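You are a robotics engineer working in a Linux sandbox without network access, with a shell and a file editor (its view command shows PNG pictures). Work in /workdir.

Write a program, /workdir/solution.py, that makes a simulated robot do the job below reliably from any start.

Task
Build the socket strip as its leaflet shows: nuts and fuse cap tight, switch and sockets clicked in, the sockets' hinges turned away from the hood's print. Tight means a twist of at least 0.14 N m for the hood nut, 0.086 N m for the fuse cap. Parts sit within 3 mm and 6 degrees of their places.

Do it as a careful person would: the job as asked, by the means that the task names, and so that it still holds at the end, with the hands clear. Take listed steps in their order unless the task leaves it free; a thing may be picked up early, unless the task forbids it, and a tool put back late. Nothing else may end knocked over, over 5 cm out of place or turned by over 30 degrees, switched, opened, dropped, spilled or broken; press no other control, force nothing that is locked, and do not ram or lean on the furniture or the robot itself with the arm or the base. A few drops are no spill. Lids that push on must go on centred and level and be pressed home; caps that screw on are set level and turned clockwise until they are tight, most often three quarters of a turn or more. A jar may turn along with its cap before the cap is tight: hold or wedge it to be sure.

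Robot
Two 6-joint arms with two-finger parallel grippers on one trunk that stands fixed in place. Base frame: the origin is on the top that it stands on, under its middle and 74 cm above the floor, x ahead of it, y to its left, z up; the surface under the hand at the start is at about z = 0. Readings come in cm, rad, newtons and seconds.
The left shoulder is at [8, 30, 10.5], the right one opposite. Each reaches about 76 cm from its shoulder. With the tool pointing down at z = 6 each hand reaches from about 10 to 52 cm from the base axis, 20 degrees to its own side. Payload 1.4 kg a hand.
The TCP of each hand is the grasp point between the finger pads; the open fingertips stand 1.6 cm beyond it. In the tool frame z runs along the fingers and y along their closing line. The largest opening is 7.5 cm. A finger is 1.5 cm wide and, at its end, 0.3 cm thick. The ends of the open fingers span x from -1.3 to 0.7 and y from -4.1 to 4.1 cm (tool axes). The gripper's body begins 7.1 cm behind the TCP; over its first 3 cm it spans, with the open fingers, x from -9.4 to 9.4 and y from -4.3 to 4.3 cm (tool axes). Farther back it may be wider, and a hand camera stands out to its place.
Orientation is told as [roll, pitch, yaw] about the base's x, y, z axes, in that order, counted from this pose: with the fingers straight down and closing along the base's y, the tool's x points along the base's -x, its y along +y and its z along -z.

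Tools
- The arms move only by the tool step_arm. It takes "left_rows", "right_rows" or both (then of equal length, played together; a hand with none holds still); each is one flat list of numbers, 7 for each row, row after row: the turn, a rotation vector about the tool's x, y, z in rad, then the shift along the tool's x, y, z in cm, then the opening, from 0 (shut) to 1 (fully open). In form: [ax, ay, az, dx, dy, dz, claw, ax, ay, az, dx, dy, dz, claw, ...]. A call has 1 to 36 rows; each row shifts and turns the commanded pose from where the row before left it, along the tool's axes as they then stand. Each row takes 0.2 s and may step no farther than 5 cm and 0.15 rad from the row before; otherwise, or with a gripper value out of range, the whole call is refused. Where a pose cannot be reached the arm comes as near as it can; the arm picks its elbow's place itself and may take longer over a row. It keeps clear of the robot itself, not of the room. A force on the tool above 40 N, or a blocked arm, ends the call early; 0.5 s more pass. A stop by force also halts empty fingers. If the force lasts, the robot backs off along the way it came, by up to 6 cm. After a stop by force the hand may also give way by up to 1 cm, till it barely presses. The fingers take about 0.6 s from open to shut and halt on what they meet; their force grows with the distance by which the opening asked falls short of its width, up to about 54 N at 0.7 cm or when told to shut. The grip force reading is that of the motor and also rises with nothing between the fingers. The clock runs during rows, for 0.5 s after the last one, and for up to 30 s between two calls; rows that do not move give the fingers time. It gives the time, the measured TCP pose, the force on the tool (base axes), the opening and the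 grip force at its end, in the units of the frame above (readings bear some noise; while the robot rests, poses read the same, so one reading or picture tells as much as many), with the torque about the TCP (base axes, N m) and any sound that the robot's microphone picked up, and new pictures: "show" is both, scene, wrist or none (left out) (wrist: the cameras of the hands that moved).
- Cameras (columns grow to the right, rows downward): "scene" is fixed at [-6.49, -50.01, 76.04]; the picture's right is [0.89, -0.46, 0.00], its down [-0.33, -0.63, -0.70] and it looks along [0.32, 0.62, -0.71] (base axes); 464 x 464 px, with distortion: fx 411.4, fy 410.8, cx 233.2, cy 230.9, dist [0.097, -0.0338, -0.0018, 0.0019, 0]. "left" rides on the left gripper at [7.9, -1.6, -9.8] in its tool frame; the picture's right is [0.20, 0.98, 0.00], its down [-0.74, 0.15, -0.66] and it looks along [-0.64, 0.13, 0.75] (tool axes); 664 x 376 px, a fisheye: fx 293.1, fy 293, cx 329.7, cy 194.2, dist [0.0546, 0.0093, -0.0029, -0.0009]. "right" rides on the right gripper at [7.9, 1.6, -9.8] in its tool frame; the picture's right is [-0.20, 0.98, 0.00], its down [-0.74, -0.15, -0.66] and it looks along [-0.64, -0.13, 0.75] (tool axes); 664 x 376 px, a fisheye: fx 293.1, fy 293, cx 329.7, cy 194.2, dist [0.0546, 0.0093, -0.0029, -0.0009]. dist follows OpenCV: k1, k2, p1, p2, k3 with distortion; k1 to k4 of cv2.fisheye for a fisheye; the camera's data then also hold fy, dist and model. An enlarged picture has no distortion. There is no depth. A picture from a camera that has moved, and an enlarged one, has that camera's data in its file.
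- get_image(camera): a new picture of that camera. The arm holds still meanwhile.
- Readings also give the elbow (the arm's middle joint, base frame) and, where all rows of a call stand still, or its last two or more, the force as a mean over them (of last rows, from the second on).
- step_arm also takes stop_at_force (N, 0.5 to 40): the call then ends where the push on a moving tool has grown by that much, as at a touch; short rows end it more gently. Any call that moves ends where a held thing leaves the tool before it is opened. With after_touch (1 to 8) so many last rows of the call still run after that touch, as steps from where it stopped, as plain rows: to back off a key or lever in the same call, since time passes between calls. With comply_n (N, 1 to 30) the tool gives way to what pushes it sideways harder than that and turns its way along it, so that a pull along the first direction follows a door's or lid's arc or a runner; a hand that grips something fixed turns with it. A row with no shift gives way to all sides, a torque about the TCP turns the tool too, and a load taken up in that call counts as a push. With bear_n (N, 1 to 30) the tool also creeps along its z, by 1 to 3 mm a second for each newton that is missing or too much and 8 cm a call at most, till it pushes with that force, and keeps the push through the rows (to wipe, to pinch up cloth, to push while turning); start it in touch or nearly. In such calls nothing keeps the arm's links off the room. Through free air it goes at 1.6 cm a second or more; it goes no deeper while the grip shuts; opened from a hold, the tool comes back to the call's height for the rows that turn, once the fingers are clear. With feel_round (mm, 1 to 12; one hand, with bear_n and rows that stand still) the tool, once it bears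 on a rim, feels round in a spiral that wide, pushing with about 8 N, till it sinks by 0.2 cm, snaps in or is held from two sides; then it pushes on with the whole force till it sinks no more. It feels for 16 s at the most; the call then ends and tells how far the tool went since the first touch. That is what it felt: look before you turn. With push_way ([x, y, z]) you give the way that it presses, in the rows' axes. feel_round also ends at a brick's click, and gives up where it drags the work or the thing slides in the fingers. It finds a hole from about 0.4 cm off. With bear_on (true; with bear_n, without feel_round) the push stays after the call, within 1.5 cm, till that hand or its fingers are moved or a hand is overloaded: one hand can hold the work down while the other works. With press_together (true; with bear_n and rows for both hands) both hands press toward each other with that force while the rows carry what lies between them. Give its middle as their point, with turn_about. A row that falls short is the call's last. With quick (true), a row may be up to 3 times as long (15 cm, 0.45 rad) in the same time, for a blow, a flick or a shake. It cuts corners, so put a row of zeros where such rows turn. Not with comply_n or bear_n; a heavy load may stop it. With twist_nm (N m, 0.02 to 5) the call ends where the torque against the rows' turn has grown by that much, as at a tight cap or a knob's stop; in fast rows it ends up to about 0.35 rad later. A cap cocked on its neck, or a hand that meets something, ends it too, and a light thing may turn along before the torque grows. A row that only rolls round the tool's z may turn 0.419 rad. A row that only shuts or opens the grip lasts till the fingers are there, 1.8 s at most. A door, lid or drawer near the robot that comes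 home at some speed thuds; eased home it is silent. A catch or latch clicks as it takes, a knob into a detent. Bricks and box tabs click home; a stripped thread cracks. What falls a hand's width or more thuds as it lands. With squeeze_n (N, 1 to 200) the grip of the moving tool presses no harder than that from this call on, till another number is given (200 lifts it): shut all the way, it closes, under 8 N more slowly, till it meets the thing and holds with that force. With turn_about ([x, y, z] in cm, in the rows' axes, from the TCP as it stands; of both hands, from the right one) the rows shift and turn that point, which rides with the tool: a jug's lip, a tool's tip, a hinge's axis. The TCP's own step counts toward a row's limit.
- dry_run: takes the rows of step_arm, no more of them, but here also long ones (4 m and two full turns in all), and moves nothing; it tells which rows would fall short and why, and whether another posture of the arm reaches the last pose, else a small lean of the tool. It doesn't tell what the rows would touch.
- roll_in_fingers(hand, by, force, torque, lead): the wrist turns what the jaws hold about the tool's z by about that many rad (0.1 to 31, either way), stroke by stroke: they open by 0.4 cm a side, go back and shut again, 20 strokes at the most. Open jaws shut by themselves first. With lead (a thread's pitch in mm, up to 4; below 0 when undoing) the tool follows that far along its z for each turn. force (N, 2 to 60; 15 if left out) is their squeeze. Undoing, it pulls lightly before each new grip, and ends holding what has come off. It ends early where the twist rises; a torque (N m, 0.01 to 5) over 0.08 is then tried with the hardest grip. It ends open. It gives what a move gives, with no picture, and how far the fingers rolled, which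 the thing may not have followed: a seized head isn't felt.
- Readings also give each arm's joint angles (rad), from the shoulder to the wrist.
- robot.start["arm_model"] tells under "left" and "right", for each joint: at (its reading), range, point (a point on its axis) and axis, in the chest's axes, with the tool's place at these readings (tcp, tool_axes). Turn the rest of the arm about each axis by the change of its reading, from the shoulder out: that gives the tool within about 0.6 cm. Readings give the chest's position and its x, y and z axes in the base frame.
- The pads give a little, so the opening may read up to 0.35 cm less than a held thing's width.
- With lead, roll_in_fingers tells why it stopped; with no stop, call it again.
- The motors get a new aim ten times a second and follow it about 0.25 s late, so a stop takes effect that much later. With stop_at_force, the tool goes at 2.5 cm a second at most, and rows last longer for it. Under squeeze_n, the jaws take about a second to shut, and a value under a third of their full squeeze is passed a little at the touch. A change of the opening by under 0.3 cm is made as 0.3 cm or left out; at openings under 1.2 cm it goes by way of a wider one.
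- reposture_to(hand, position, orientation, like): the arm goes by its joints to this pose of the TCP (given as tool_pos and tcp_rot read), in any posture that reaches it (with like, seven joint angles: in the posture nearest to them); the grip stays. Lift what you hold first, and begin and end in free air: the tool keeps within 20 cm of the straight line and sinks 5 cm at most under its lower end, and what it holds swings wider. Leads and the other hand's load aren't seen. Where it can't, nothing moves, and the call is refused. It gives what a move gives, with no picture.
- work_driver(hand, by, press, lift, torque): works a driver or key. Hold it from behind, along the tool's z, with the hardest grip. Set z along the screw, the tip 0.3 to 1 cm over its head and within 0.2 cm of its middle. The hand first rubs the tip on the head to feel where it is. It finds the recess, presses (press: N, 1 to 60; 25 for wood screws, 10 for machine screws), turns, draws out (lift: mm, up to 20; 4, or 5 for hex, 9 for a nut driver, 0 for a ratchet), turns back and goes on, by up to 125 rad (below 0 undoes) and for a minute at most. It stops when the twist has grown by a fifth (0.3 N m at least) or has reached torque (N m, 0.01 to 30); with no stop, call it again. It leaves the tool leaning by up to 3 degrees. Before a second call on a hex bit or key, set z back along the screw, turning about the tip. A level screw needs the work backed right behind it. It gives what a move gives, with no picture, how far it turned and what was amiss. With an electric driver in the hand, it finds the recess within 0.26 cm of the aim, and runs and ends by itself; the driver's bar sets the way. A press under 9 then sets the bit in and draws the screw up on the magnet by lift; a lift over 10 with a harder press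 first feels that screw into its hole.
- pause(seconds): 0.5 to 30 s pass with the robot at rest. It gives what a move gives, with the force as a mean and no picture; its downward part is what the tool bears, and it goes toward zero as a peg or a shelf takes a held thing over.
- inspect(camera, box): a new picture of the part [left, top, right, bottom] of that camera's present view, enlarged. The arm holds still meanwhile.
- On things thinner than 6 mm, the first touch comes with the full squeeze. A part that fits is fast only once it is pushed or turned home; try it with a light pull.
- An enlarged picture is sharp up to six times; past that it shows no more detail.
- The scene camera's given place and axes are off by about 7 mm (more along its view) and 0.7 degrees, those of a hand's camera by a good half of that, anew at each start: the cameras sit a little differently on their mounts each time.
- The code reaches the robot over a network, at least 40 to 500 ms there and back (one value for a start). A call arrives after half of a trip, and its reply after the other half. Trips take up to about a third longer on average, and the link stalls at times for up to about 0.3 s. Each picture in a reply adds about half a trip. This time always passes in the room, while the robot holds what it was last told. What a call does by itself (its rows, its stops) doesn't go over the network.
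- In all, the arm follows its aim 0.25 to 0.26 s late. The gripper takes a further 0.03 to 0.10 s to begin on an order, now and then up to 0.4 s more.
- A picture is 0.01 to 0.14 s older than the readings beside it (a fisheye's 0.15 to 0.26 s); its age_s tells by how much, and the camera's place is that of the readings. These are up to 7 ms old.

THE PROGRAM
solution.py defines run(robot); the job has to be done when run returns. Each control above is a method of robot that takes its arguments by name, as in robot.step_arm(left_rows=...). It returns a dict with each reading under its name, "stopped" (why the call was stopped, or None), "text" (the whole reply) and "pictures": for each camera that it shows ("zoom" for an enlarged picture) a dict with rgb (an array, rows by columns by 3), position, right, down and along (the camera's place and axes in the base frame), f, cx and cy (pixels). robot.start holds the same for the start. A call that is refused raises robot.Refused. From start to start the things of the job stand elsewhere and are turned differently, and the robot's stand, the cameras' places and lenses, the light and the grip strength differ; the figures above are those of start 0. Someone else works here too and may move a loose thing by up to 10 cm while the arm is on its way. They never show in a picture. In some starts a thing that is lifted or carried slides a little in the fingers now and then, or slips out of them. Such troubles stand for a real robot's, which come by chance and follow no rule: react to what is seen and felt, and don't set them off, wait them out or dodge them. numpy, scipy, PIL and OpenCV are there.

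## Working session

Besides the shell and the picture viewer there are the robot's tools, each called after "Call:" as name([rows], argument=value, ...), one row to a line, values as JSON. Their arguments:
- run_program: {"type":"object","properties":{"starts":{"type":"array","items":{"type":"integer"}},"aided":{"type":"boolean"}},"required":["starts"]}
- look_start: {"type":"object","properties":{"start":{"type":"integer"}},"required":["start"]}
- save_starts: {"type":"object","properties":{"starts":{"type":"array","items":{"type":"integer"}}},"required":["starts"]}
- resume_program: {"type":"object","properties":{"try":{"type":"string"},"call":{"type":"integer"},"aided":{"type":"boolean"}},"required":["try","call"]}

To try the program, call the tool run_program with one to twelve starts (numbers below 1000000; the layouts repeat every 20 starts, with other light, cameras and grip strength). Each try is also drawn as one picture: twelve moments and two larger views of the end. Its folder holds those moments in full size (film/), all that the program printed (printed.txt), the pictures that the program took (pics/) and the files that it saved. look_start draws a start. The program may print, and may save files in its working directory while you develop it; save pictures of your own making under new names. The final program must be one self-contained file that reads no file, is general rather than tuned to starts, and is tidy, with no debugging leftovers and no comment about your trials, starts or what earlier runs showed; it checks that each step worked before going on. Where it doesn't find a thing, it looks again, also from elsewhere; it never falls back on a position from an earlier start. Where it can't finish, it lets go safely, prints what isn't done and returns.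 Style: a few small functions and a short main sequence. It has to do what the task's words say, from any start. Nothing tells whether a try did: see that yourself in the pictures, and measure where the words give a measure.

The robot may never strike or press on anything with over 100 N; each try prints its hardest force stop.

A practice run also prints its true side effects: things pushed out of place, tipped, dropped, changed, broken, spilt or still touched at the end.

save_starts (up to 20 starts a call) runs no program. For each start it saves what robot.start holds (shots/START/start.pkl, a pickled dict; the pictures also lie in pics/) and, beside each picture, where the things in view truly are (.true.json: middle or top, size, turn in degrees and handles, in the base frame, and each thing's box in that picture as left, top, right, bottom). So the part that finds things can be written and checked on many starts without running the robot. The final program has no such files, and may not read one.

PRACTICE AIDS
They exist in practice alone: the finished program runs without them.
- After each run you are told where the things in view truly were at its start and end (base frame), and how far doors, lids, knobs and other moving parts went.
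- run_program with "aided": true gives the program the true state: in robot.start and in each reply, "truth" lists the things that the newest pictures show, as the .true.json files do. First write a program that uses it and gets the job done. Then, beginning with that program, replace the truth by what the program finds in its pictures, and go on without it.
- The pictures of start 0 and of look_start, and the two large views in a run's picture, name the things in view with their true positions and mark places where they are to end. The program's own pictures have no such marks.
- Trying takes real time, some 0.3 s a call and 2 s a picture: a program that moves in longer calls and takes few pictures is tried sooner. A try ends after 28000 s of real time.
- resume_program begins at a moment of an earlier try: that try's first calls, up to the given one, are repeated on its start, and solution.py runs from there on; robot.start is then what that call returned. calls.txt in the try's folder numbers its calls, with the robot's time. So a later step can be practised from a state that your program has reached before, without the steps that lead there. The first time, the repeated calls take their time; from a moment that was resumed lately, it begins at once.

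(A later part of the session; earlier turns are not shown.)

```bash
cd /workdir && cat src/a_geometry.py src/b_solids.py src/c_shapes.py
```

```text
import functools
import itertools
from collections import namedtuple

import cv2
import numpy as np
from scipy.spatial import ConvexHull
from scipy.spatial.transform import Rotation

# ---------------------------------------------------------------- geometry

inv = np.linalg.inv
norm = np.linalg.norm


def pose(position=(0, 0, 0), turn=(0, 0, 0)):
    """A 4 x 4 pose from a position and a rotation vector or matrix."""
    out, turn = np.eye(4), np.asarray(turn, float)
    out[:3, :3] = turn if turn.ndim == 2 else cv2.Rodrigues(turn)[0]
    out[:3, 3] = position
    return out


def shift(x=0.0, y=0.0, z=0.0):
    return pose((x, y, z))


def spin(x=0.0, y=0.0, z=0.0):
    """A turn whose rotation vector is given in degrees."""
    return pose(turn=np.radians([x, y, z]))


def twist(frame):
    """Position and rotation vector of a pose, as six numbers."""
    return np.r_[frame[:3, 3], Rotation.from_matrix(frame[:3, :3]).as_rotvec()]


def apply(frame, points):
    return np.asarray(points, float) @ frame[:3, :3].T + frame[:3, 3]


def heading(frame):
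    return np.degrees(np.arctan2(frame[1, 0], frame[0, 0]))


def wrap(degrees):
    return (degrees + 180) % 360 - 180
# ---------------------------------------------------------------- solid models

Solid = namedtuple("Solid", "points colour hole", defaults=[False])


def box(xs, ys, zs, colour):
    return Solid(np.array(list(itertools.product(xs, ys, zs)), float), colour)


def lathe(profile, colour, at=(0, 0), sides=28):
    """The solid that (radius, height) pairs sweep round an upright axis."""
    angles = np.arange(sides) * 2 * np.pi / sides
    return Solid(np.array([(at[0] + r * np.cos(a), at[1] + r * np.sin(a), z)
                           for r, z in profile for a in angles]), colour)


def disc(radius, zs, colour, at=(0, 0), sides=28):
    return lathe([(radius, z) for z in zs], colour, at, sides)


def moved(frame, solid):
    return solid._replace(points=apply(frame, solid.points))


def hole(solid):
    return solid._replace(hole=True)


def both(value):
    return -value, value


class Shape:
    """Convex solids with their edges and a ray caster. A hole is cut out of the solids before it."""

    def __init__(self, solids):
        self.solids = solids
        self.points = np.vstack([solid.points for solid in solids])
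        planes, owner, edges, first = [], [], [], 0
        for index, solid in enumerate(solids):
            hull = ConvexHull(solid.points)
            faces = hull.equations
            same = (faces[:, :3] @ faces[:, :3].T > 1 - 1e-7).argmax(1)
            kept, face = np.unique(same, return_inverse=True)
            for i, neighbours in enumerate(hull.neighbors):
                for corner, j in enumerate(neighbours):
                    if face[i] < face[j]:
                        ends = first + np.delete(hull.simplices[i], corner)
                        edges.append([*ends, len(planes) + face[i], len(planes) + face[j]])
            planes += list(faces[kept])
            owner += [index] * len(kept)
            first += len(solid.points)
        self.planes, self.owner, self.edges = np.array(planes), np.array(owner), np.array(edges)
        self.starts = np.searchsorted(self.owner, np.arange(len(solids)))
        self.holes = np.array([solid.hole for solid in solids])
        self.colours = np.array([solid.colour for solid in solids], float)

    def cast(self, frame, eye, rays):
        """Depth and shaded colour that each ray from the eye meets, the shape being at frame."""
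        eye, rays = apply(inv(frame), eye), (rays @ frame[:3, :3]).astype(np.float32)
        rate = rays @ self.planes[:, :3].T.astype(np.float32)
        rate[rate == 0] = 1e-9
        depth = -(self.planes @ np.r_[eye, 1]).astype(np.float32) / rate
        enter = np.maximum.reduceat(np.where(rate < 0, depth, 0), self.starts, axis=1)
        leave = np.minimum.reduceat(np.where(rate > 0, depth, 1e6), self.starts, axis=1)
        met, wall = enter.copy(), np.tile(np.arange(len(self.solids)), (len(rays), 1))
        for h in np.flatnonzero(self.holes):
            inside = (met[:, :h] > enter[:, [h]] - 1e-3) & (met[:, :h] < leave[:, [h]])
            met[:, :h], wall[:, :h] = np.where(inside, leave[:, [h]], met[:, :h]), np.where(inside, h, wall[:, :h])
        met[(met > leave - 1e-3) | self.holes] = 1e6
        rows, nearest = np.arange(len(rays)), met.argmin(1)
        met, wall = met[rows, nearest], wall[rows, nearest]
        face = np.where(self.owner == wall[:, None], np.abs(depth - met[:, None]), 1e9).argmin(1)
        upward = np.clip(self.planes[face, :3] @ frame[2, :3], 0, 1)
        return met, self.colours[wall] * (0.62 + 0.38 * upward[:, None])

    def drawn_edges(self, eye):
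        """Point numbers of the edges that are creases or outlines for an eye in the shape's frame."""
        one, other = self.planes[self.edges[:, 2]], self.planes[self.edges[:, 3]]
        sees_one, sees_other = one @ np.r_[eye, 1] > 0, other @ np.r_[eye, 1] > 0
        crease = (one[:, :3] * other[:, :3]).sum(1) < 0.8
        return self.edges[(sees_one != sees_other) | (crease & sees_one), :2]

    def distance(self, points):
        """About how far each point, in the shape's frame, is outside it."""
        heights = np.maximum.reduceat(points @ self.planes[:, :3].T + self.planes[:, 3], self.starts, axis=1)
        return heights[:, ~self.holes].min(1)
# ---------------------------------------------------------------- the shapes of the kit (cm)
# The strip's x runs from the gland's end to the sockets' end; the hood's print is on its -y side.

MAT, GREY, FLOOR = (122, 138, 120), (116, 116, 118), (94, 94, 96)
BLACK, WHITE, STEEL, DARK = (42, 42, 42), (215, 210, 200), (290, 290, 285), (52, 51, 48)
BROWN, GREEN, BLUE, NAVY = (120, 65, 40), (40, 135, 55), (40, 70, 165), (42, 52, 145)
BRASS, ORANGE, RED, YELLOW = (190, 145, 50), (230, 100, 35), (205, 42, 35), (220, 172, 30)
WOOD, GLASS, NICKEL, SHADE = (180, 130, 80), (235, 222, 205), (190, 186, 180), (10, 10, 10)

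STUDS, TUBE, SWITCH_X, SOCKET_XS = (-13.0, 14.0), -9.4, -6.2, (-1.4, 4.2, 9.8)
LANES = {"brown": (-2, BROWN), "green": (0, GREEN), "blue": (2, BLUE)}


def base_shape():
    solids = [box((-16.1, 16.05), both(3.25), (0.05, 0.3), FLOOR), box((15.85, 16.15), both(3.35), (0, 0.9), GREY),
              disc(0.7, (0.3, 5.03), BLACK, (TUBE, 0)), disc(0.36, (5.02, 5.032), SHADE, (TUBE, 0), 20)]
    for side in (-1, 1):
        solids += [box(xs, np.multiply(side, ys), zs, GREY) for xs, ys, zs in [
            (both(16.15), (3.05, 3.35), (0, 0.9)), ((-16.15, -15.85), (1.4, 3.35), (0, 0.9)),
            ((-15.38, -14.62), (1.35, 1.55), (0.3, 2.1)), ((-15.38, -15.19), (1, 1.55), (0.3, 2.1)),
            ((-14.81, -14.62), (1, 1.55), (0.3, 2.1)), ((-7.32, -5.08), (1.95, 2.12), (0.3, 0.8))]]
        solids.append(box((SWITCH_X + 0.95 * side, SWITCH_X + 1.12 * side), both(2.12), (0.3, 0.8), GREY))
    for x in STUDS:
        solids += [disc(0.6, (0.3, 3.78), GREY, (x, 0), 20),
                   lathe([(0.25, 3.78), (0.25, 5.65), (0.12, 5.8)], STEEL, (x, 0), 14)]
    for y, colour in LANES.values():
        solids.append(box((-1, 9.4), (y - 0.3, y + 0.3), (0.29, 0.303), colour))
        for end, wall, mouth in ((-3.81, -3.64, -2.4), (12.21, 12.04, 10.8)):
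            solids.append(box((end, wall), (y - 0.52, y + 0.52), (0.3, 0.88), GREY))
            solids += [box((end, mouth), (y + 0.35 * side, y + 0.52 * side), (0.3, 0.88), GREY) for side in (-1, 1)]
    return Shape(solids)


def hood_shape():
    plate = (3.6, 3.8)
    holes = [disc(0.315, plate, NICKEL, (x, 0), 16) for x in STUDS]
    holes += [disc(1.84, plate, NICKEL, (x, 0), 40) for x in SOCKET_XS]
    holes += [disc(0.75, plate, NICKEL, (TUBE, 0), 24), box((-15.8, -15.5), both(0.99), (0, 2.2), NICKEL),
              box((SWITCH_X - 1.04, SWITCH_X + 1.04), both(1.435), plate, NICKEL)]
    return Shape([box(both(15.5), both(2.7), (0.1, 3.602), (60, 62, 58)),
                  box(both(15.8), both(3), (0, 3.8), WHITE), *map(hole, holes)])


def bar_shape(colour):
    clips = [box((x - 0.38, x + 0.38), both(0.18), (1.1, 1.38), BRASS) for x in (-5.6, 0, 5.6)]
    return Shape([box(both(7.8), both(0.295), (0, 1.1), colour), box(both(7.4), both(0.05), (1.1, 1.25), BRASS), *clips])


def block_shape():
    screws = [lathe([(0.257, 1.47), (0.18, 1.49)], WHITE, (x, y), 12) for x in both(0.4) for y in (-1.21, 0, 1.21)]
    return Shape([box(both(0.893), both(1.895), (0, 1.47), ORANGE), *screws])


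def gland_shape():
    turned = [disc(0.89, (0.13, 0.85), BLACK), moved(spin(z=30), disc(1.385, (0.85, 1.75), BLACK, sides=6)),
              lathe([(1.134, 1.75), (1.02, 2.37), (0.63, 2.75)], BLACK)]
    return Shape([box(both(0.13), both(1.29), (0, 2.4), BLACK),
                  *(moved(shift(z=1.2) @ spin(y=-90), solid) for solid in turned)])


def nut_shape():
    return Shape([lathe([(0.99, 0), (1.07, 0.17), (1.07, 1), (0.99, 1.15)], BLACK),
                  disc(0.28, (1.14, 1.152), SHADE, sides=16)])


def cap_shape():
    return Shape([lathe([(0.9, 0), (0.97, 0.1), (0.97, 1.5), (0.9, 1.6)], YELLOW)])


def fuse_shape():
    return Shape([disc(0.29, (0.65, 2.55), GLASS, sides=16),
                  disc(0.3, (2.55, 3.2), NICKEL, sides=16), disc(0.3, (0, 0.65), NICKEL, sides=16)])


def holder_shape():
    return Shape([box(both(1.78), both(1.78), (0, 1.38), WOOD)])


def switch_shape():
    rocker = [Solid(np.array([(x, y, z) for x in both(0.895) for y, z in ((0, 2), (end, 2), (0, 2.42), (end, top))]), RED)
              for end, top in ((-1.2, 2.43), (1.2, 2.66))]
    return Shape([box(both(0.975), both(1.39), (0, 1.78), BLACK), box(both(1.25), both(1.65), (1.78, 2), BLACK), *rocker])


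def socket_shape():
    """The lid's hinge is on the +y side."""
    corners = [disc(0.49, (2.2, 2.52), NAVY, (x, y), 12).points for x in both(2.01) for y in both(2.01)]
    return Shape([Solid(np.vstack(corners), NAVY), disc(1.79, (0.9, 2.2), BLACK),
                  lathe([(2.175, 2.52), (2.175, 3.47), (1.85, 3.6)], NAVY, sides=36),
                  box(both(0.79), (2.03, 2.63), (3.14, 3.5), NAVY), box(both(0.81), (-2.68, -1.9), (3.15, 3.3), NAVY),
                  *(box((0.89 * side, 1.11 * side), (2, 2.62), (2.52, 3.44), NAVY) for side in (-1, 1)),
                  *(hole(disc(0.2, (2.2, 2.52), NAVY, (x, y), 10)) for x in both(1.9) for y in both(1.9))])


FINGERTIP = 1.6
FINGER = [(FINGERTIP, 0.5, -0.45, 0, 0.33), (-0.825, 0.44, -2.68, 0.055, 0.76), (-5, 0.65, -6.65, 0.39, 2.24)]


@functools.lru_cache(None)
def finger_shape(width):
    """Both fingers in the tool's frame; FINGER lists cuts as z, front x, back x, inner y and outer y."""
    return Shape([Solid(np.array([(x, side * (width / 2 + y), z) for z, front, back, inner, outer in cuts
                                  for x, y in ((front, inner), (front, outer), (back, inner), (back, inner + 0.25))]), DARK)
                  for side in (-1, 1) for cuts in (FINGER[:2], FINGER[1:])])
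```

```bash
cd /workdir && cat src/d_vision.py src/e_arm.py
```

```text
# ---------------------------------------------------------------- fitting shapes to pictures

Body = namedtuple("Body", "shape frame blind", defaults=[False])
Outline = namedtuple("Outline", "points normals contrast ends along")
Fit = namedtuple("Fit", "frame quality count info")
GOOD = 0.45  # the share of a shape's edges that a picture has to bear out
VIVID = np.float32(2.5 * np.eye(3) - 0.5)  # hue counts for more than brightness, which shadows change


class Picture:
    """An enlarged picture with its pinhole camera."""

    def __init__(self, data, frame):
        self.frame, self.rgb = frame, data["rgb"]
        self.f, self.centre = data["f"], np.array([data["cx"], data["cy"]])
        self.size = np.array(self.rgb.shape[1::-1])
        self.levels = {}

    @property
    def eye(self):
        return self.frame[:3, 3]

    def pixels(self, points):
        seen = apply(inv(self.frame), points)
        return self.centre + self.f * seen[..., :2] / np.maximum(seen[..., 2:], 0.5)

    def rays(self, pixels):
        flat = (pixels - self.centre) / self.f
        return np.c_[flat, np.ones(len(flat))] @ self.frame[:3, :3].T

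    def bounds(self, body):
        pixels = self.pixels(apply(body.frame, body.shape.points))
        return np.clip(pixels.min(0) - 20, 0, self.size), np.clip(pixels.max(0) + 20, 0, self.size)

    def holds(self, pixels, margin=4):
        return ((pixels > margin) & (pixels < self.size - 1 - margin)).all(-1)

    def gradients(self, step=1):
        """Colour steps across and down the picture shrunk by step, in grey levels of a sharp edge."""
        if step not in self.levels:
            smooth = cv2.GaussianBlur(self.rgb @ VIVID, (0, 0), 0.9 * step)[::step, ::step]
            gain = 0.42 * 130 / np.clip(np.median(self.rgb), 70, 190)
            self.levels[step] = [cv2.Sobel(smooth, -1, *way) * np.float32(gain) for way in ((1, 0), (0, 1))]
        return self.levels[step]


def outline(picture, body, others, spacing=5.0, limit=900):
    """Points on a body's visible edges, with the colour step that is expected across each."""
    shape, frame = body.shape, body.frame
    ends = shape.drawn_edges(apply(inv(frame), picture.eye))
    tips = picture.pixels(apply(frame, shape.points[ends]))
    length = np.minimum(norm(tips[:, 1] - tips[:, 0], axis=1), 2500)
    total = np.r_[0, np.cumsum(length)]
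    marks = np.arange(spacing / 2, total[-1], spacing)
    edge = np.searchsorted(total, marks) - 1
    ends, along = ends[edge], (marks - total[edge]) / length[edge]
    run = shape.points[ends[:, 1]] - shape.points[ends[:, 0]]
    points = shape.points[ends[:, 0]] + along[:, None] * run
    pixels = picture.pixels(apply(frame, points))
    depth = apply(inv(picture.frame) @ frame, points)[:, 2]
    keep = np.flatnonzero(picture.holds(pixels) & (depth > 2))
    if len(keep) > 2 * limit:
        keep = keep[np.linspace(0, len(keep) - 1, 2 * limit).astype(int)]
    ends, along, run, points, pixels, depth = (a[keep] for a in (ends, along, run, points, pixels, depth))
    normals = (picture.pixels(apply(frame, points + 1e-3 * run)) - pixels)[:, ::-1] * [1, -1]
    normals /= norm(normals, axis=1, keepdims=True) + 1e-12
    rays = picture.rays(np.vstack([pixels, pixels - 1.5 * normals, pixels + 1.5 * normals]))
    nearest, colour = np.full(len(rays), 1e5), np.tile(np.array(MAT, float), (len(rays), 1))
    for each in [body, *others]:
        met, shade = each.shape.cast(each.frame, picture.eye, rays)
        colour[met < nearest] = np.nan if each.blind else shade[met < nearest]
        nearest = np.minimum(nearest, met)
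    _, before, after = colour.reshape(3, -1, 3)
    contrast = np.nan_to_num(after - before) @ VIVID
    seen = (nearest[:len(points)] > depth - 0.04) & (norm(contrast, axis=1) > 24)
    return Outline(*(a[seen] for a in (points, normals, contrast, ends, along)))


def importance(edges):
    return np.minimum(norm(edges.contrast, axis=1) / 150, 1)


def agreement(step, expected):
    """How well a measured colour step bears out an edge of the expected size, from 0 to 1."""
    return np.tanh(np.maximum(step, 0) / (10 + 0.25 * expected)) ** 2


def edge_offsets(picture, frame, edges, reach):
    """Offsets and strengths of the matching colour steps across each outline point."""
    offsets = np.arange(-reach - 1, reach + 2, dtype=float)
    pixels = picture.pixels(apply(frame, edges.points))
    grid = (pixels[:, None] + offsets[:, None] * edges.normals[:, None]).astype(np.float32)
    across, down = (cv2.remap(g, grid, None, cv2.INTER_LINEAR) for g in picture.gradients(1))
    steps = across * edges.normals[:, None, :1] + down * edges.normals[:, None, 1:]
    size = norm(edges.contrast, axis=1, keepdims=True)
    profile = np.einsum("nsc,nc->ns", steps, edges.contrast / size)
    low, mid, high = profile[:, :-2], profile[:, 1:-1], profile[:, 2:]
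    peak = (mid > low) & (mid >= high)
    fine = np.where(peak, 0.5 * (low - high) / np.minimum(low - 2 * mid + high, -1e-6), 0)
    return offsets[1:-1] + fine, peak * agreement(mid, size)


def edge_rates(picture, frame, edges):
    """Pixels that each outline point moves across its edge for a twist of the body in its own frame."""
    relative = inv(picture.frame) @ frame
    seen = apply(relative, edges.points)
    inward = -(edges.normals * seen[:, :2]).sum(1) / seen[:, 2]
    pull = (np.c_[edges.normals, inward] * picture.f / seen[:, 2:]) @ relative[:3, :3]
    return np.c_[pull, np.cross(edges.points, pull)]


def nearest_edges(offsets, strength, moved_by, width):
    """For each outline point, the way to the edge that most likely is its own, and the trust in it."""
    gaps = offsets - moved_by[:, None]
    weight = strength * np.exp(-0.5 * (gaps / width) ** 2)
    total = weight.sum(1)
    return (weight * gaps).sum(1) / (total + 1e-9), total / (total + 0.25)


def leeway(shifts, turns):
    """The covariance of a pose that may be off by so many cm and degrees along and about its axes."""
    return np.diag(np.r_[np.ones(3) * shifts, np.ones(3) * np.radians(turns)] ** 2)


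def refine(picture, body, others, prior, spread, reaches=(12, 6, 3)):
    """Fit a body to the picture's edges; spread is the covariance of its pose about the prior."""
    frame, stiffness = body.frame, inv(spread)
    for reach in reaches:
        edges = outline(picture, body._replace(frame=frame), others)
        if len(edges.points) < 8:
            return Fit(frame, 0.0, 0, stiffness)
        offsets, strength = edge_offsets(picture, frame, edges, reach)
        rates, step = edge_rates(picture, frame, edges), np.zeros(6)
        drift = twist(inv(prior) @ frame)
        for width in np.geomspace(0.6 * reach, max(0.2 * reach, 0.8), 6):
            gaps, trust = nearest_edges(offsets, strength, rates @ step, width)
            weight = trust * importance(edges) / (8 * (0.3 + 0.2 * width) ** 2)
            info = rates.T @ (weight[:, None] * rates) + stiffness
            step += np.linalg.solve(info, rates.T @ (weight * gaps) - stiffness @ (drift + step))
        frame = frame @ pose(step[:3], step[3:])
    near = np.exp(-0.5 * ((offsets - (rates @ step)[:, None]) / 1.6) ** 2)
    return Fit(frame, np.average((strength * near).max(1), weights=importance(edges)), len(near), info)


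def slide(picture, body, others, reach, step=3):
    """The frame that the best shift across the picture, by up to reach cm, gives a body, and its score."""
    edges = outline(picture, body, others, spacing=2.0 * step, limit=200)
    if len(edges.points) < 8:
        return 0.0, body.frame
    points = apply(body.frame, edges.points)
    depth = np.median(apply(inv(picture.frame), points)[:, 2])
    span = int(reach * picture.f / depth / step) + 1
    field = np.pad(np.dstack(picture.gradients(step)), ((span, span + 1), (span, span + 1), (0, 0)))
    size = norm(edges.contrast, axis=1)
    weight = importance(edges)
    probes = (edges.normals[:, :, None] * (edges.contrast / size[:, None])[:, None]).reshape(-1, 6)
    score = np.zeros((2 * span + 1,) * 2, np.float32)
    corners = np.round(picture.pixels(points) / step).astype(int)
    for (u, v), probe, expected, w in zip(corners, probes.astype(np.float32), size, weight):
        score += w * agreement(field[v:v + 2 * span + 1, u:u + 2 * span + 1] @ probe, np.float32(expected))
    v, u = np.unravel_index(score.argmax(), score.shape)
    way = picture.frame[:3, :2] @ (np.array([u, v]) - span) * step * depth / picture.f
    return score.max() / weight.sum(), shift(*way) @ body.frame
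# ---------------------------------------------------------------- arms

JOINTS = [0, 1, 3, 4, 5, 6]
DOWN = spin(y=180)
WIDEST = 7.5
DRAG = np.array([0.0045, 0.012, 0.0085, 0.006, 0.005, 0.005])  # rad by which friction keeps each joint behind
STIFFNESS = np.array([80, 80, 80, 10, 10, 10]) * 100  # N cm per rad


class Failure(Exception):
    """A step did not work."""


def pointing(position, yaw=0.0, tilt=0.0):
    """A tool pose with the fingers down, facing yaw, and tilted forward by tilt."""
    return shift(*position) @ spin(z=yaw) @ spin(y=-tilt) @ DOWN


class Chain:
    """The kinematics of one arm: a swivel, three joints in an upright plane, and a wrist that leans and rolls."""

    def __init__(self, start, hand):
        model, chest = start["arm_model"][hand], np.array(start["chest position"])
        self.zero, self.points, self.axes = (np.array(model[key])[JOINTS] for key in ("at", "point", "axis"))
        self.points = self.points + chest
        self.axes /= norm(self.axes, axis=1, keepdims=True)
        self.low, self.high = np.array(model["range"])[JOINTS].T
        self.home = pose(model["tcp"] + chest, Rotation.from_matrix(np.transpose(model["tool_axes"])).as_matrix())
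        self.foot = self.points[0] * [1, 1, 0]
        lean, roll = apply(inv(self.home), self.points[4:])
        self.wrist = np.r_[roll[:2], lean[2]]
        self.links = norm(np.diff([*self.points[1:4], apply(self.home, self.wrist)], axis=0), axis=1)
        self.shoulder = complex(self.points[1, 2], norm((self.points[1] - self.foot)[:2]))
        self.signs = np.sign(self.axes[range(6), [2, 1, 1, 1, 0, 2]])
        self.datum = self.zero - self.signs * self.bends(self.home)

    def motion(self, angles):
        """The tool's pose and how each joint shifts and turns it."""
        turn, offset, axes, points = np.eye(3), np.zeros(3), np.zeros((6, 3)), np.zeros((6, 3))
        for i, angle in enumerate(angles - self.zero):
            axes[i], points[i] = turn @ self.axes[i], turn @ self.points[i] + offset
            turn = turn @ cv2.Rodrigues(self.axes[i] * angle)[0]
            offset = points[i] - turn @ self.points[i]
        frame = pose(offset, turn) @ self.home
        return frame, np.vstack([np.cross(axes, frame[:3, 3] - points).T, axes.T])

    def tool(self, angles):
        return self.motion(angles)[0]

    def bends(self, frame):
        """The angles between the links that put the tool at the frame; not numbers if it is too far."""
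        x, y, z = apply(frame, self.wrist) - self.foot
        swivel = np.arctan2(y, x)
        turn = pose(turn=(0, 0, -swivel)) @ frame @ DOWN
        pitch, lean, roll = np.arctan2(turn[0, 2], turn[2, 2]), -np.arcsin(turn[1, 2]), np.arctan2(*turn[1, :2])
        upper, fore, hand = self.links
        span = complex(z, np.hypot(x, y)) + hand * np.exp(1j * pitch) - self.shoulder
        cosine = (abs(span) ** 2 - upper ** 2 - fore ** 2) / (2 * upper * fore)
        elbow = np.arccos(cosine) if abs(cosine) < 0.98 else np.nan
        rise = np.angle(span) - np.angle(upper + fore * np.exp(1j * elbow))
        return np.array([swivel, rise, elbow, pitch - rise - elbow, lean, roll])

    def solve(self, frame):
        return self.datum + self.signs * self.bends(frame)

    def polish(self, frame, angles):
        """Bring angles that nearly give the frame right onto it."""
        now, rates = self.motion(angles)
        miss = np.r_[frame[:3, 3] - now[:3, 3], cv2.Rodrigues(frame[:3, :3] @ now[:3, :3].T)[0].ravel()]
        return angles + np.linalg.solve(rates, miss)


class Arm:
    """One arm with its camera. Its error, six joint offsets and a shift, is found by looking."""

    def __init__(self, robot, hand):
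        self.robot, self.hand, self.chain = robot, hand, Chain(robot.start, hand)
        self.lens = robot.start["pictures"][hand]
        self.error, self.opening, self.load, self.grip = np.zeros(9), WIDEST, None, None
        self.note(robot.start)
        self.aim, self.command = self.read, self.tool
        axes = Rotation.from_matrix(np.transpose([self.lens[key] for key in ("right", "down", "along")]))
        self.mount = inv(self.tool) @ pose(self.lens["position"], axes.as_matrix())

    def note(self, reply):
        self.reply = reply
        turn = Rotation.from_euler("xyz", self.reading("tcp_rot")).as_matrix()
        frame = pose(self.reading("tool_pos"), turn) @ DOWN
        self.read = self.chain.polish(frame, np.array(self.reading("joint angles"))[JOINTS])

    def reading(self, name):
        return self.reply[f"{self.hand}_{name}"]

    def tool_at(self, angles):
        """Where the tool truly is at these readings."""
        return shift(*self.error[6:]) @ self.chain.tool(angles + self.error[:6])

    @property
    def tool(self):
        return self.tool_at(self.read)

    @property
    def width(self):
        return self.reading("gripper_width")

    def solve(self, frame):
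        """The readings at which the tool is truly at the frame."""
        frame = shift(*-self.error[6:]) @ frame
        return self.chain.polish(frame, self.chain.solve(frame)) - self.error[:6]

    def room(self, frame):
        """By how many rad the joints stay within their limits with the tool at the frame."""
        angles = self.chain.solve(shift(*-self.error[6:]) @ frame) - self.error[:6]
        room = np.minimum(angles - self.chain.low, self.chain.high - angles).min()
        return -1.0 if np.isnan(room) else room

    def rows(self, route, pace=1.0):
        """Rows, rounded as the robot takes them, through a list of joint angles, and the pose that they command."""
        rows, begin, command = [], self.aim, self.command
        for goal in np.clip(route, self.chain.low + 0.003, self.chain.high - 0.003):
            for count in itertools.count(max(1, int(np.abs(goal - begin).max() / 0.2 / pace))):
                frames = [self.chain.tool(angles) for angles in np.linspace(begin, goal, count + 1)]
                steps = [twist(inv(a) @ b) for a, b in zip(frames, frames[1:])]
                if max(max(norm(step[:3]) / 4.8, norm(step[3:]) / 0.148) for step in steps) < pace:
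                    break
            for frame in frames[1:]:
                step = twist(inv(command) @ frame)
                way, turn = step[:3].round(2), step[3:].round(4)
                rows.append([*turn, *way, self.opening / WIDEST])
                command = command @ pose(way, turn)
            begin = goal
        return np.array(rows), command

    def allows(self, route):
        """Whether the robot can follow the route without meeting itself."""
        rows = self.rows(route, pace=3)[0]
        return "fall short" not in self.robot.dry_run(**{self.hand + "_rows": rows.ravel().tolist()})["text"]

    def reset_aim(self):
        """Tell the arm to stay where it is, so that its aim is known again."""
        self.aim, self.command = self.read, self.chain.tool(self.read)
        self.note(self.robot.reposture_to(hand=self.hand, position=self.reading("tool_pos"),
                                          orientation=self.reading("tcp_rot")))

    def play(self, route, pace=1.0, **options):
        """Follow the route; returns whether it ran to its end."""
        rows, self.command = self.rows(route, pace)
        self.aim = np.clip(route[-1], self.chain.low + 0.003, self.chain.high - 0.003)
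        for first in range(0, len(rows), 36):
            self.note(self.robot.step_arm(**{self.hand + "_rows": rows[first:first + 36].ravel().tolist()}, **options))
            if self.reply["stopped"] or "out of reach" in self.reply["text"]:
                self.reset_aim()
                return False
        return True

    def picture(self, point, radius):
        """An enlarged picture of what lies within the radius round a point."""
        seen = apply(inv(self.tool @ self.mount), point)
        lens = self.lens
        matrix = np.array([[lens["f"], 0, lens["cx"]], [0, lens["fy"], lens["cy"]], [0, 0, 1]])
        middle = cv2.fisheye.projectPoints(seen[None, None], np.zeros(3), np.zeros(3), matrix, np.array(lens["dist"]))[0]
        half = np.clip(lens["f"] * np.arctan(radius / norm(seen)), 56, 230) * np.array([1, 0.5])
        middle = np.clip(middle.ravel(), half, lens["rgb"].shape[1::-1] - half)
        reply = self.robot.inspect(camera=self.hand, box=np.r_[middle - half, middle + half].astype(int).tolist())
        return HandPicture(self, reply["pictures"]["zoom"])


class HandPicture(Picture):
    """A picture from a hand's camera, whose place follows the arm's calibration."""

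    def __init__(self, arm, data):
        super().__init__(data, None)
        self.arm, self.read, self.width = arm, arm.read, round(arm.width, 1)
        self.update()

    def update(self):
        self.tool = self.arm.tool_at(self.read)
        self.frame = self.tool @ self.arm.mount
        self.fingers = Body(finger_shape(self.width), self.tool, blind=True)
```

```bash
cd /workdir && cat src/f_parts.py src/g_scene.py src/h_motion.py src/i_plan.py src/j_work.py
```

```text
# ---------------------------------------------------------------- the parts and where they are


class Part:
    """A part of the kit. It is at frame; seat is its place on the strip, and it looks the same each symmetry degrees."""

    def __init__(self, kind, shape, symmetry, seat=None, name=None):
        self.kind, self.name, self.shape, self.symmetry, self.seat = kind, name or kind, shape, symmetry, seat
        self.low, self.high = shape.points.min(0), shape.points.max(0)
        self.radius = norm(shape.points[:, :2], axis=1).max()
        self.frame = None

    @property
    def body(self):
        return Body(self.shape, self.frame)

    @property
    def middle(self):
        return apply(self.frame, (self.low + self.high) / 2)


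def kit():
    """The parts in the order in which the leaflet puts them on the base."""
    bars = [Part("bar", bar_shape(colour), 180, shift(4.2, y, 0.3), f"{name} bar") for name, (y, colour) in LANES.items()]
    return [*bars,
            Part("gland", gland_shape(), 360, shift(-15, 0, 0.3)),
            Part("block", block_shape(), 180, shift(SWITCH_X, 0, 0.3)),
            Part("hood", hood_shape(), 360, shift(z=0.3)),
            *(Part("nut", nut_shape(), 0, shift(x, 0, 4.1)) for x in STUDS),
            Part("fuse", fuse_shape(), 0, shift(TUBE, 0, 2.0)),
            Part("cap", cap_shape(), 0, shift(TUBE, 0, 4.1)),
            Part("switch", switch_shape(), 360, shift(SWITCH_X, 0, 2.32)),
            *(Part("socket", socket_shape(), 360, shift(x, 0, 1.9)) for x in SOCKET_XS)]


def flat(frame):
    return shift(*frame[:2, 3]) @ spin(z=heading(frame))


class Calibration:
    """A Kalman filter over the arms' errors and the places of the parts that lie on the table."""

    def __init__(self, arms, parts):
        self.arms = arms
        self.rows = {arm: slice(9 * i, 9 * i + 9) for i, arm in enumerate(arms)}
        self.rows.update({part: slice(18 + 3 * i, 21 + 3 * i) for i, part in enumerate(parts)})
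        self.spread = np.zeros((18 + 3 * len(parts),) * 2)
        self.last = {arm: arm.read for arm in arms}
        for arm in arms:
            # In the posture that an arm starts in, its offsets turn the tool but hardly shift it.
            causes = np.eye(9)
            causes[6:, :6] = -arm.chain.motion(arm.read)[1][:3]
            causes *= [0.01, 0.02, 0.025, 0.06, 0.03, 0.04, 0.3, 0.2, 0.25]
            self.spread[self.rows[arm], self.rows[arm]] = causes @ causes.T
        for part in parts:
            self.forget(part)

    def forget(self, part, distance=1.0, degrees=8.0):
        rows = self.rows[part]
        self.spread[rows], self.spread[:, rows] = 0, 0
        self.spread[rows, rows] = np.diag(np.square([distance, distance, np.radians(degrees)]))

    def expect(self, picture, part):
        """How the part's pose as seen changes with the filter's numbers, and that pose's covariance."""
        arm = picture.arm
        own = self.rows[arm].start + np.arange(6)
        self.spread[own, own] += 0.002 ** 2 * np.minimum(norm(picture.read - self.last[arm]), 1)
        self.last[arm] = picture.read
        motion = arm.chain.motion(picture.read + arm.error[:6])[1]
        shifts = motion[:3] + np.cross(motion[3:].T, part.frame[:3, 3] - picture.tool[:3, 3]).T
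        back = part.frame[:3, :3].T
        rates = np.zeros((6, len(self.spread)))
        rates[:, self.rows[arm]] = -np.block([[back @ shifts, back], [back @ motion[3:], np.zeros((3, 3))]])
        rates[[0, 1, 5], self.rows[part]] = np.eye(3)
        ray = np.r_[apply(inv(part.frame), picture.eye) * 0.015 / part.radius, 0, 0, 0]
        return rates, rates @ self.spread @ rates.T + np.outer(ray, ray) + leeway(0.06, 0.2 + 1 / part.radius)

    def learn(self, picture, part, fit):
        rates, spread = self.expect(picture, part)
        gain = self.spread @ rates.T @ inv(spread)
        change = gain @ twist(inv(part.frame) @ fit.frame)
        self.spread -= gain @ (spread - inv(fit.info)) @ gain.T
        for thing, rows in self.rows.items():
            if thing in self.arms:
                thing.error = thing.error + change[rows]
            elif thing.frame is not None:
                thing.frame = thing.frame @ pose([*change[rows][:2], 0], [0, 0, change[rows][2]])
        picture.update()


def find_fingers(picture):
    """Correct the place of a hand's camera by where the fingers show in its picture."""
    fingers = picture.fingers._replace(blind=False)
    _, frame = slide(picture, fingers, [], 1.3)
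    fit = refine(picture, fingers._replace(frame=frame), [], frame, leeway(0.6, 0.3), (20, 12, 6, 3))
    if fit.quality > 0.4:
        picture.arm.mount = inv(fit.frame) @ picture.frame
    return fit.quality
# ---------------------------------------------------------------- looking


class Scene:
    """What is known of the arms and the parts. Parts that are seated become one shape with the strip."""

    def __init__(self, robot):
        self.robot = robot
        self.arms = [Arm(robot, hand) for hand in ("left", "right")]
        self.strip, self.holder = Part("base", base_shape(), 360), Part("holder", holder_shape(), 90)
        self.kit = kit()
        self.parts = [self.strip, self.holder, *self.kit]
        self.calibration = Calibration(self.arms, self.parts)
        self.seated = []

    def lying(self, but=None):
        """The parts that are known to be on the table."""
        held = [arm.load for arm in self.arms]
        return [part for part in self.parts if part.frame is not None and part is not but and part not in held]

    def seat(self, part):
        self.seated.append(part)
        part.frame = None
        solids = [moved(each.seat, solid) for each in self.seated for solid in each.shape.solids]
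        self.strip.shape = Shape(solids + base_shape().solids)

    def around(self, picture, body):
        """The bodies that may hide a body in the picture, or show behind it."""
        arm = picture.arm
        bodies = [part.body for part in self.lying()]
        if arm.load:
            bodies.append(Body(arm.load.shape, picture.tool @ arm.grip))
        low, high = picture.bounds(body)
        near = [picture.fingers]
        for other in bodies:
            first, last = picture.bounds(other)
            if other.shape is not body.shape and (first < high).all() and (last > low).all():
                near.append(other)
        return near

    def match(self, picture, body, spread):
        """Fit a body whose pose has this covariance: roughly first if it may be far off."""
        others, prior = self.around(picture, body), body.frame
        reach = 2.5 * np.sqrt(np.diag(spread)[:3].max())
        if reach > 0.6:
            body = body._replace(frame=slide(picture, body, others, min(reach, 4))[1])
        return refine(picture, body, others, prior, spread, (20, 12, 6, 3))

    def measure(self, picture, part):
        """Fit a part on the table; a good fit corrects its place and the arm's error."""
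        fit = self.match(picture, part.body, self.calibration.expect(picture, part)[1])
        seen = inv(picture.tool) @ fit.frame
        if fit.quality > GOOD:
            self.calibration.learn(picture, part, fit)
        return fit._replace(frame=picture.tool @ seen)

    def measure_load(self, picture, spread):
        """Fit the part in the hand; a good fit corrects the grip."""
        arm = picture.arm
        fit = self.match(picture, Body(arm.load.shape, picture.tool @ arm.grip), spread)
        if fit.quality > GOOD:
            arm.grip = inv(picture.tool) @ fit.frame
        return fit

    def look(self, arm, part, extra=1.5):
        return self.measure(arm.picture(part.middle, part.radius + extra), part)
# ---------------------------------------------------------------- moving

CRUISE = 8.0  # the height at which fingertips and loads cross the table
ROOM = 0.04  # rad that joints keep from their limits


def lowest(arm, frame):
    """The height of the lowest point of the fingers and their load with the tool at the frame."""
    points = finger_shape(round(arm.opening, 1)).points
    if arm.load:
        points = np.vstack([points, apply(arm.grip, arm.load.shape.points)])
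    return apply(frame, points)[:, 2].min()


def raised(arm, frame, height=CRUISE):
    """The frame lifted till all is above the height, and leaned outward as far as the joints need it."""
    x, y, _ = frame[:3, 3] - arm.chain.foot
    axis = np.array([y, -x, 0]) / np.hypot(x, y)
    for lean in np.radians(np.arange(0, 60, 2)):
        leaned = pose(frame[:3, 3], pose(turn=axis * lean)[:3, :3] @ frame[:3, :3])
        leaned = shift(z=max(height - lowest(arm, leaned), 0)) @ leaned
        if arm.room(leaned) > ROOM / 2:
            return leaned
    raise Failure("the arm cannot rise there")


def straight(arm, start, end, step=2.5):
    """Joint angles along the straight way between two frames."""
    way = twist(inv(start) @ end)
    count = 1 + int(max(norm(way[:3]) / step, norm(way[3:]) / 0.14))
    route = [arm.solve(start @ pose(*np.split(way * share / count, 2))) for share in range(1, count + 1)]
    return [angles for angles in route if np.isfinite(angles).all()]


def leading(arm, route):
    """The route with its end pushed on by as much as friction keeps the joints back."""
    before = [arm.read, *route][-2]
    return [*route[:-1], route[-1] + DRAG * np.tanh((route[-1] - before) / 0.003)]


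def way_to(arm, frame):
    """The route up, across the table and down to the frame."""
    up, over = raised(arm, arm.tool), raised(arm, frame)
    return [*straight(arm, arm.tool, up), arm.solve(over), *straight(arm, over, frame)]


def travel(arm, frame):
    route = leading(arm, way_to(arm, frame))
    if not arm.play([*route, route[-1]]):
        raise Failure("the arm was stopped on its way")


def move(arm, frame, step=2.5, **options):
    return arm.play(leading(arm, straight(arm, arm.tool, frame, step)), **options)


def shaking(route, first, last):
    """The route with a shake on it that frees the joints from friction; its size goes from first to last."""
    sizes = np.linspace(first, last, len(route)) * (-1) ** np.arange(len(route))
    return list(np.array(route) + sizes[:, None] * DRAG * [1, 1, -1, 1, 1, 1])


def settle(arm, frame, tolerance=0.08, tries=4):
    """Bring the tool right to the frame."""
    goal = aim = arm.solve(frame)
    for _ in range(tries):
        miss = twist(inv(frame) @ arm.tool)
        if norm(miss[:2]) < tolerance and abs(miss[2]) < 2 * tolerance and norm(miss[3:]) < 0.01:
            return
        arm.play([*shaking([aim] * 12, 2, 0.6), aim])
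        aim = aim + 0.4 * (goal - arm.read)


def pushing(arm, frame, point, wrench):
    """The aim with which the tool, held up at the frame, puts a force and torque (N, N cm) on a point."""
    angles = arm.solve(frame)
    rates = arm.chain.motion(angles + arm.error[:6])[1]
    force, torque = np.split(np.asarray(wrench, float), 2)
    return angles + rates.T @ np.r_[force, torque + np.cross(point - frame[:3, 3], force)] / STIFFNESS


def set_fingers(arm, opening, **options):
    arm.opening = opening
    arm.play([arm.aim], **options)
# ---------------------------------------------------------------- choosing an arm and a grip

# In a part's frame: where the fingertips go, which way the tool faces, and the part's width between the fingers.
Hold = namedtuple("Hold", "tips yaw width")
HOLDS = {
    "bar": [Hold((0, 0, 0.3), yaw, 0.6) for yaw in (0, 180)],
    "gland": [Hold((-2.05, 0, 0.7), 0, 2.77), Hold((-1.5, 0, 0.75), 180, 2.77)],
    "block": [Hold((0, 0, 0.65), yaw, 1.8 if yaw % 180 else 3.8) for yaw in range(0, 360, 90)],
    "hood": [Hold((0, 0, 1.6), yaw, 6) for yaw in (0, 180)],
    "nut": [Hold((0, 0, 0.25), yaw, 2.14) for yaw in range(0, 360, 20)],
    "fuse": [Hold((0, 0, 2.1), yaw, 0.6) for yaw in range(0, 360, 20)],
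    "cap": [Hold((0, 0, 0.55), yaw, 1.94) for yaw in range(0, 360, 20)],
    "switch": [Hold((0, 0, 1.3), yaw, 3.3) for yaw in (0, 180)],
    "socket": [Hold((0, 0, 2.62), yaw, 4.35) for yaw in (90, 270)],
}


def tool_for(hold, tilt):
    """The tool's pose in the part's frame."""
    return pointing(hold.tips, hold.yaw, tilt) @ shift(z=-FINGERTIP - 0.5 * abs(np.sin(np.radians(tilt))))


Plan = namedtuple("Plan", "cost arm hold tool goal")
HOVER = 3.0


@functools.lru_cache(None)
def hand_points(width):
    """Points on the fingers, the gripper's body and the camera, in the tool's frame."""
    fingers = finger_shape(width)
    ends = fingers.points[fingers.edges[:, :2]]
    points = [ends[:, 0] + share * (ends[:, 1] - ends[:, 0]) for share in np.linspace(0, 1, 6)]
    body = itertools.product(np.linspace(-9.4, 10.5, 9), np.linspace(-4.3, 4.3, 5), (-7.1, -12))
    return np.unique(np.vstack([*points, list(body)]).round(2), axis=0)


def risk(scene, arm, part, tool, width):
    """How undesirable it is to have the open hand there: infinite if it cannot be."""
    room = min(arm.room(tool), arm.room(shift(z=HOVER) @ tool))
    if room < ROOM:
        return np.inf
    points, gap = apply(tool, hand_points(round(width, 1))), 1.0
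    for other in scene.lying(but=part):
        local = apply(inv(other.frame), points)
        near = ((local > other.shape.points.min(0) - 1) & (local < other.shape.points.max(0) + 1)).all(1)
        gap = other.shape.distance(local[near]).min(initial=gap)
    return np.inf if gap < 0.05 else 0.05 / room + 10 * (1 - gap) ** 3


def plans(scene, part, start, goals):
    """The ways to take a part from the start to one of the goals, the best first."""
    found = []
    for arm, hold, tilt in itertools.product(scene.arms, HOLDS[part.kind], (0, 10, 20, 30, -15, -30)):
        tool = tool_for(hold, tilt)
        cost = (tilt / 10) ** 2 + risk(scene, arm, part, start @ tool, min(hold.width + 1.5, WIDEST))
        if cost < np.inf:
            found += [Plan(cost + risk(scene, arm, part, goal @ tool, hold.width + 0.3), arm, hold, tool, goal)
                      for goal in goals]
    return sorted((plan for plan in found if plan.cost < np.inf), key=lambda plan: plan.cost)


def seats(scene, part):
    return [scene.strip.frame @ part.seat @ spin(z=turn) for turn in range(0, 360, part.symmetry or 30)]
# ---------------------------------------------------------------- picking and placing

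SQUEEZE = 25


def choose(options, part):
    """The first plan whose grip the robot can get to without meeting itself."""
    for plan in options[:12]:
        if plan.arm.allows(way_to(plan.arm, part.frame @ plan.tool)):
            return plan


def pick(scene, part, plan):
    arm, hold = plan.arm, plan.hold
    arm.opening = min(hold.width + 1.5, WIDEST)
    travel(arm, shift(z=part.high[2] + 1.0 - hold.tips[2]) @ part.frame @ plan.tool)
    if scene.look(arm, part).quality < GOOD:
        raise Failure(f"the {part.name} is not where it was")
    grasp = part.frame @ plan.tool
    move(arm, shift(z=0.25) @ grasp)
    settle(arm, grasp, 0.15, 2)
    set_fingers(arm, 0, squeeze_n=SQUEEZE)
    if abs(arm.width - hold.width) > 0.45:
        raise Failure(f"the fingers missed the {part.name}")
    arm.load, arm.grip = part, inv(arm.tool) @ part.frame
    move(arm, raised(arm, arm.tool))
    look_at_load(scene, arm, leeway([0.25, 0.25, 0.1], 3))


def look_at_load(scene, arm, spread):
    part = arm.load
    picture = arm.picture(apply(arm.tool @ arm.grip, (part.low + part.high) / 2), part.radius + 1.5)
    return scene.measure_load(picture, spread)


def sight(scene, arm, seat):
    """Look at the load and the strip together; returns the tool's pose that would put the load at the seat."""
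    part = arm.load
    picture = arm.picture(apply(arm.tool @ arm.grip, (0, 0, 0)), max(part.radius + 2, 6))
    scene.calibration.forget(scene.strip, 0.2, 1)
    strip = scene.measure(picture, scene.strip)
    scene.measure_load(picture, leeway(0.1, 1.5))
    return strip.frame @ seat @ inv(arm.grip)


SHOULDER = np.eye(6)[1]


def off_course(arm, mouth):
    """How far beside its place the load's foot would come down if the shoulder alone lowered it to the mouth."""
    fall = arm.chain.motion(arm.read)[1][2, 1]
    landing = arm.tool_at(arm.read + SHOULDER * (mouth[2, 3] - arm.tool[2, 3]) / fall)
    foot = [[x, 0, 0] for x in (arm.load.low[0], arm.load.high[0])]
    return np.abs((apply(landing @ arm.grip, foot) - apply(mouth @ arm.grip, foot)) @ (mouth @ arm.grip)[:3, :2]).max()


def align(scene, arm, seat, entry, tolerance=0.03, looks=6):
    sags = [np.zeros(6)]
    for look in range(looks):
        mouth = shift(z=entry) @ sight(scene, arm, seat)
        scene.robot.say("off", off_course(arm, mouth).round(3))
        if look and off_course(arm, mouth) < tolerance * (1 + 0.25 * look):
            break
        hover = arm.solve(mouth) - 0.012 * SHOULDER
        for _ in range(3):
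            aim = hover + np.mean(sags[-4:], axis=0)
            arm.play([*shaking([aim] * 12, 2, 0.6), aim])
            sags.append(aim - arm.read)
            if off_course(arm, mouth) < 1.3 * tolerance:
                break
    return mouth
```

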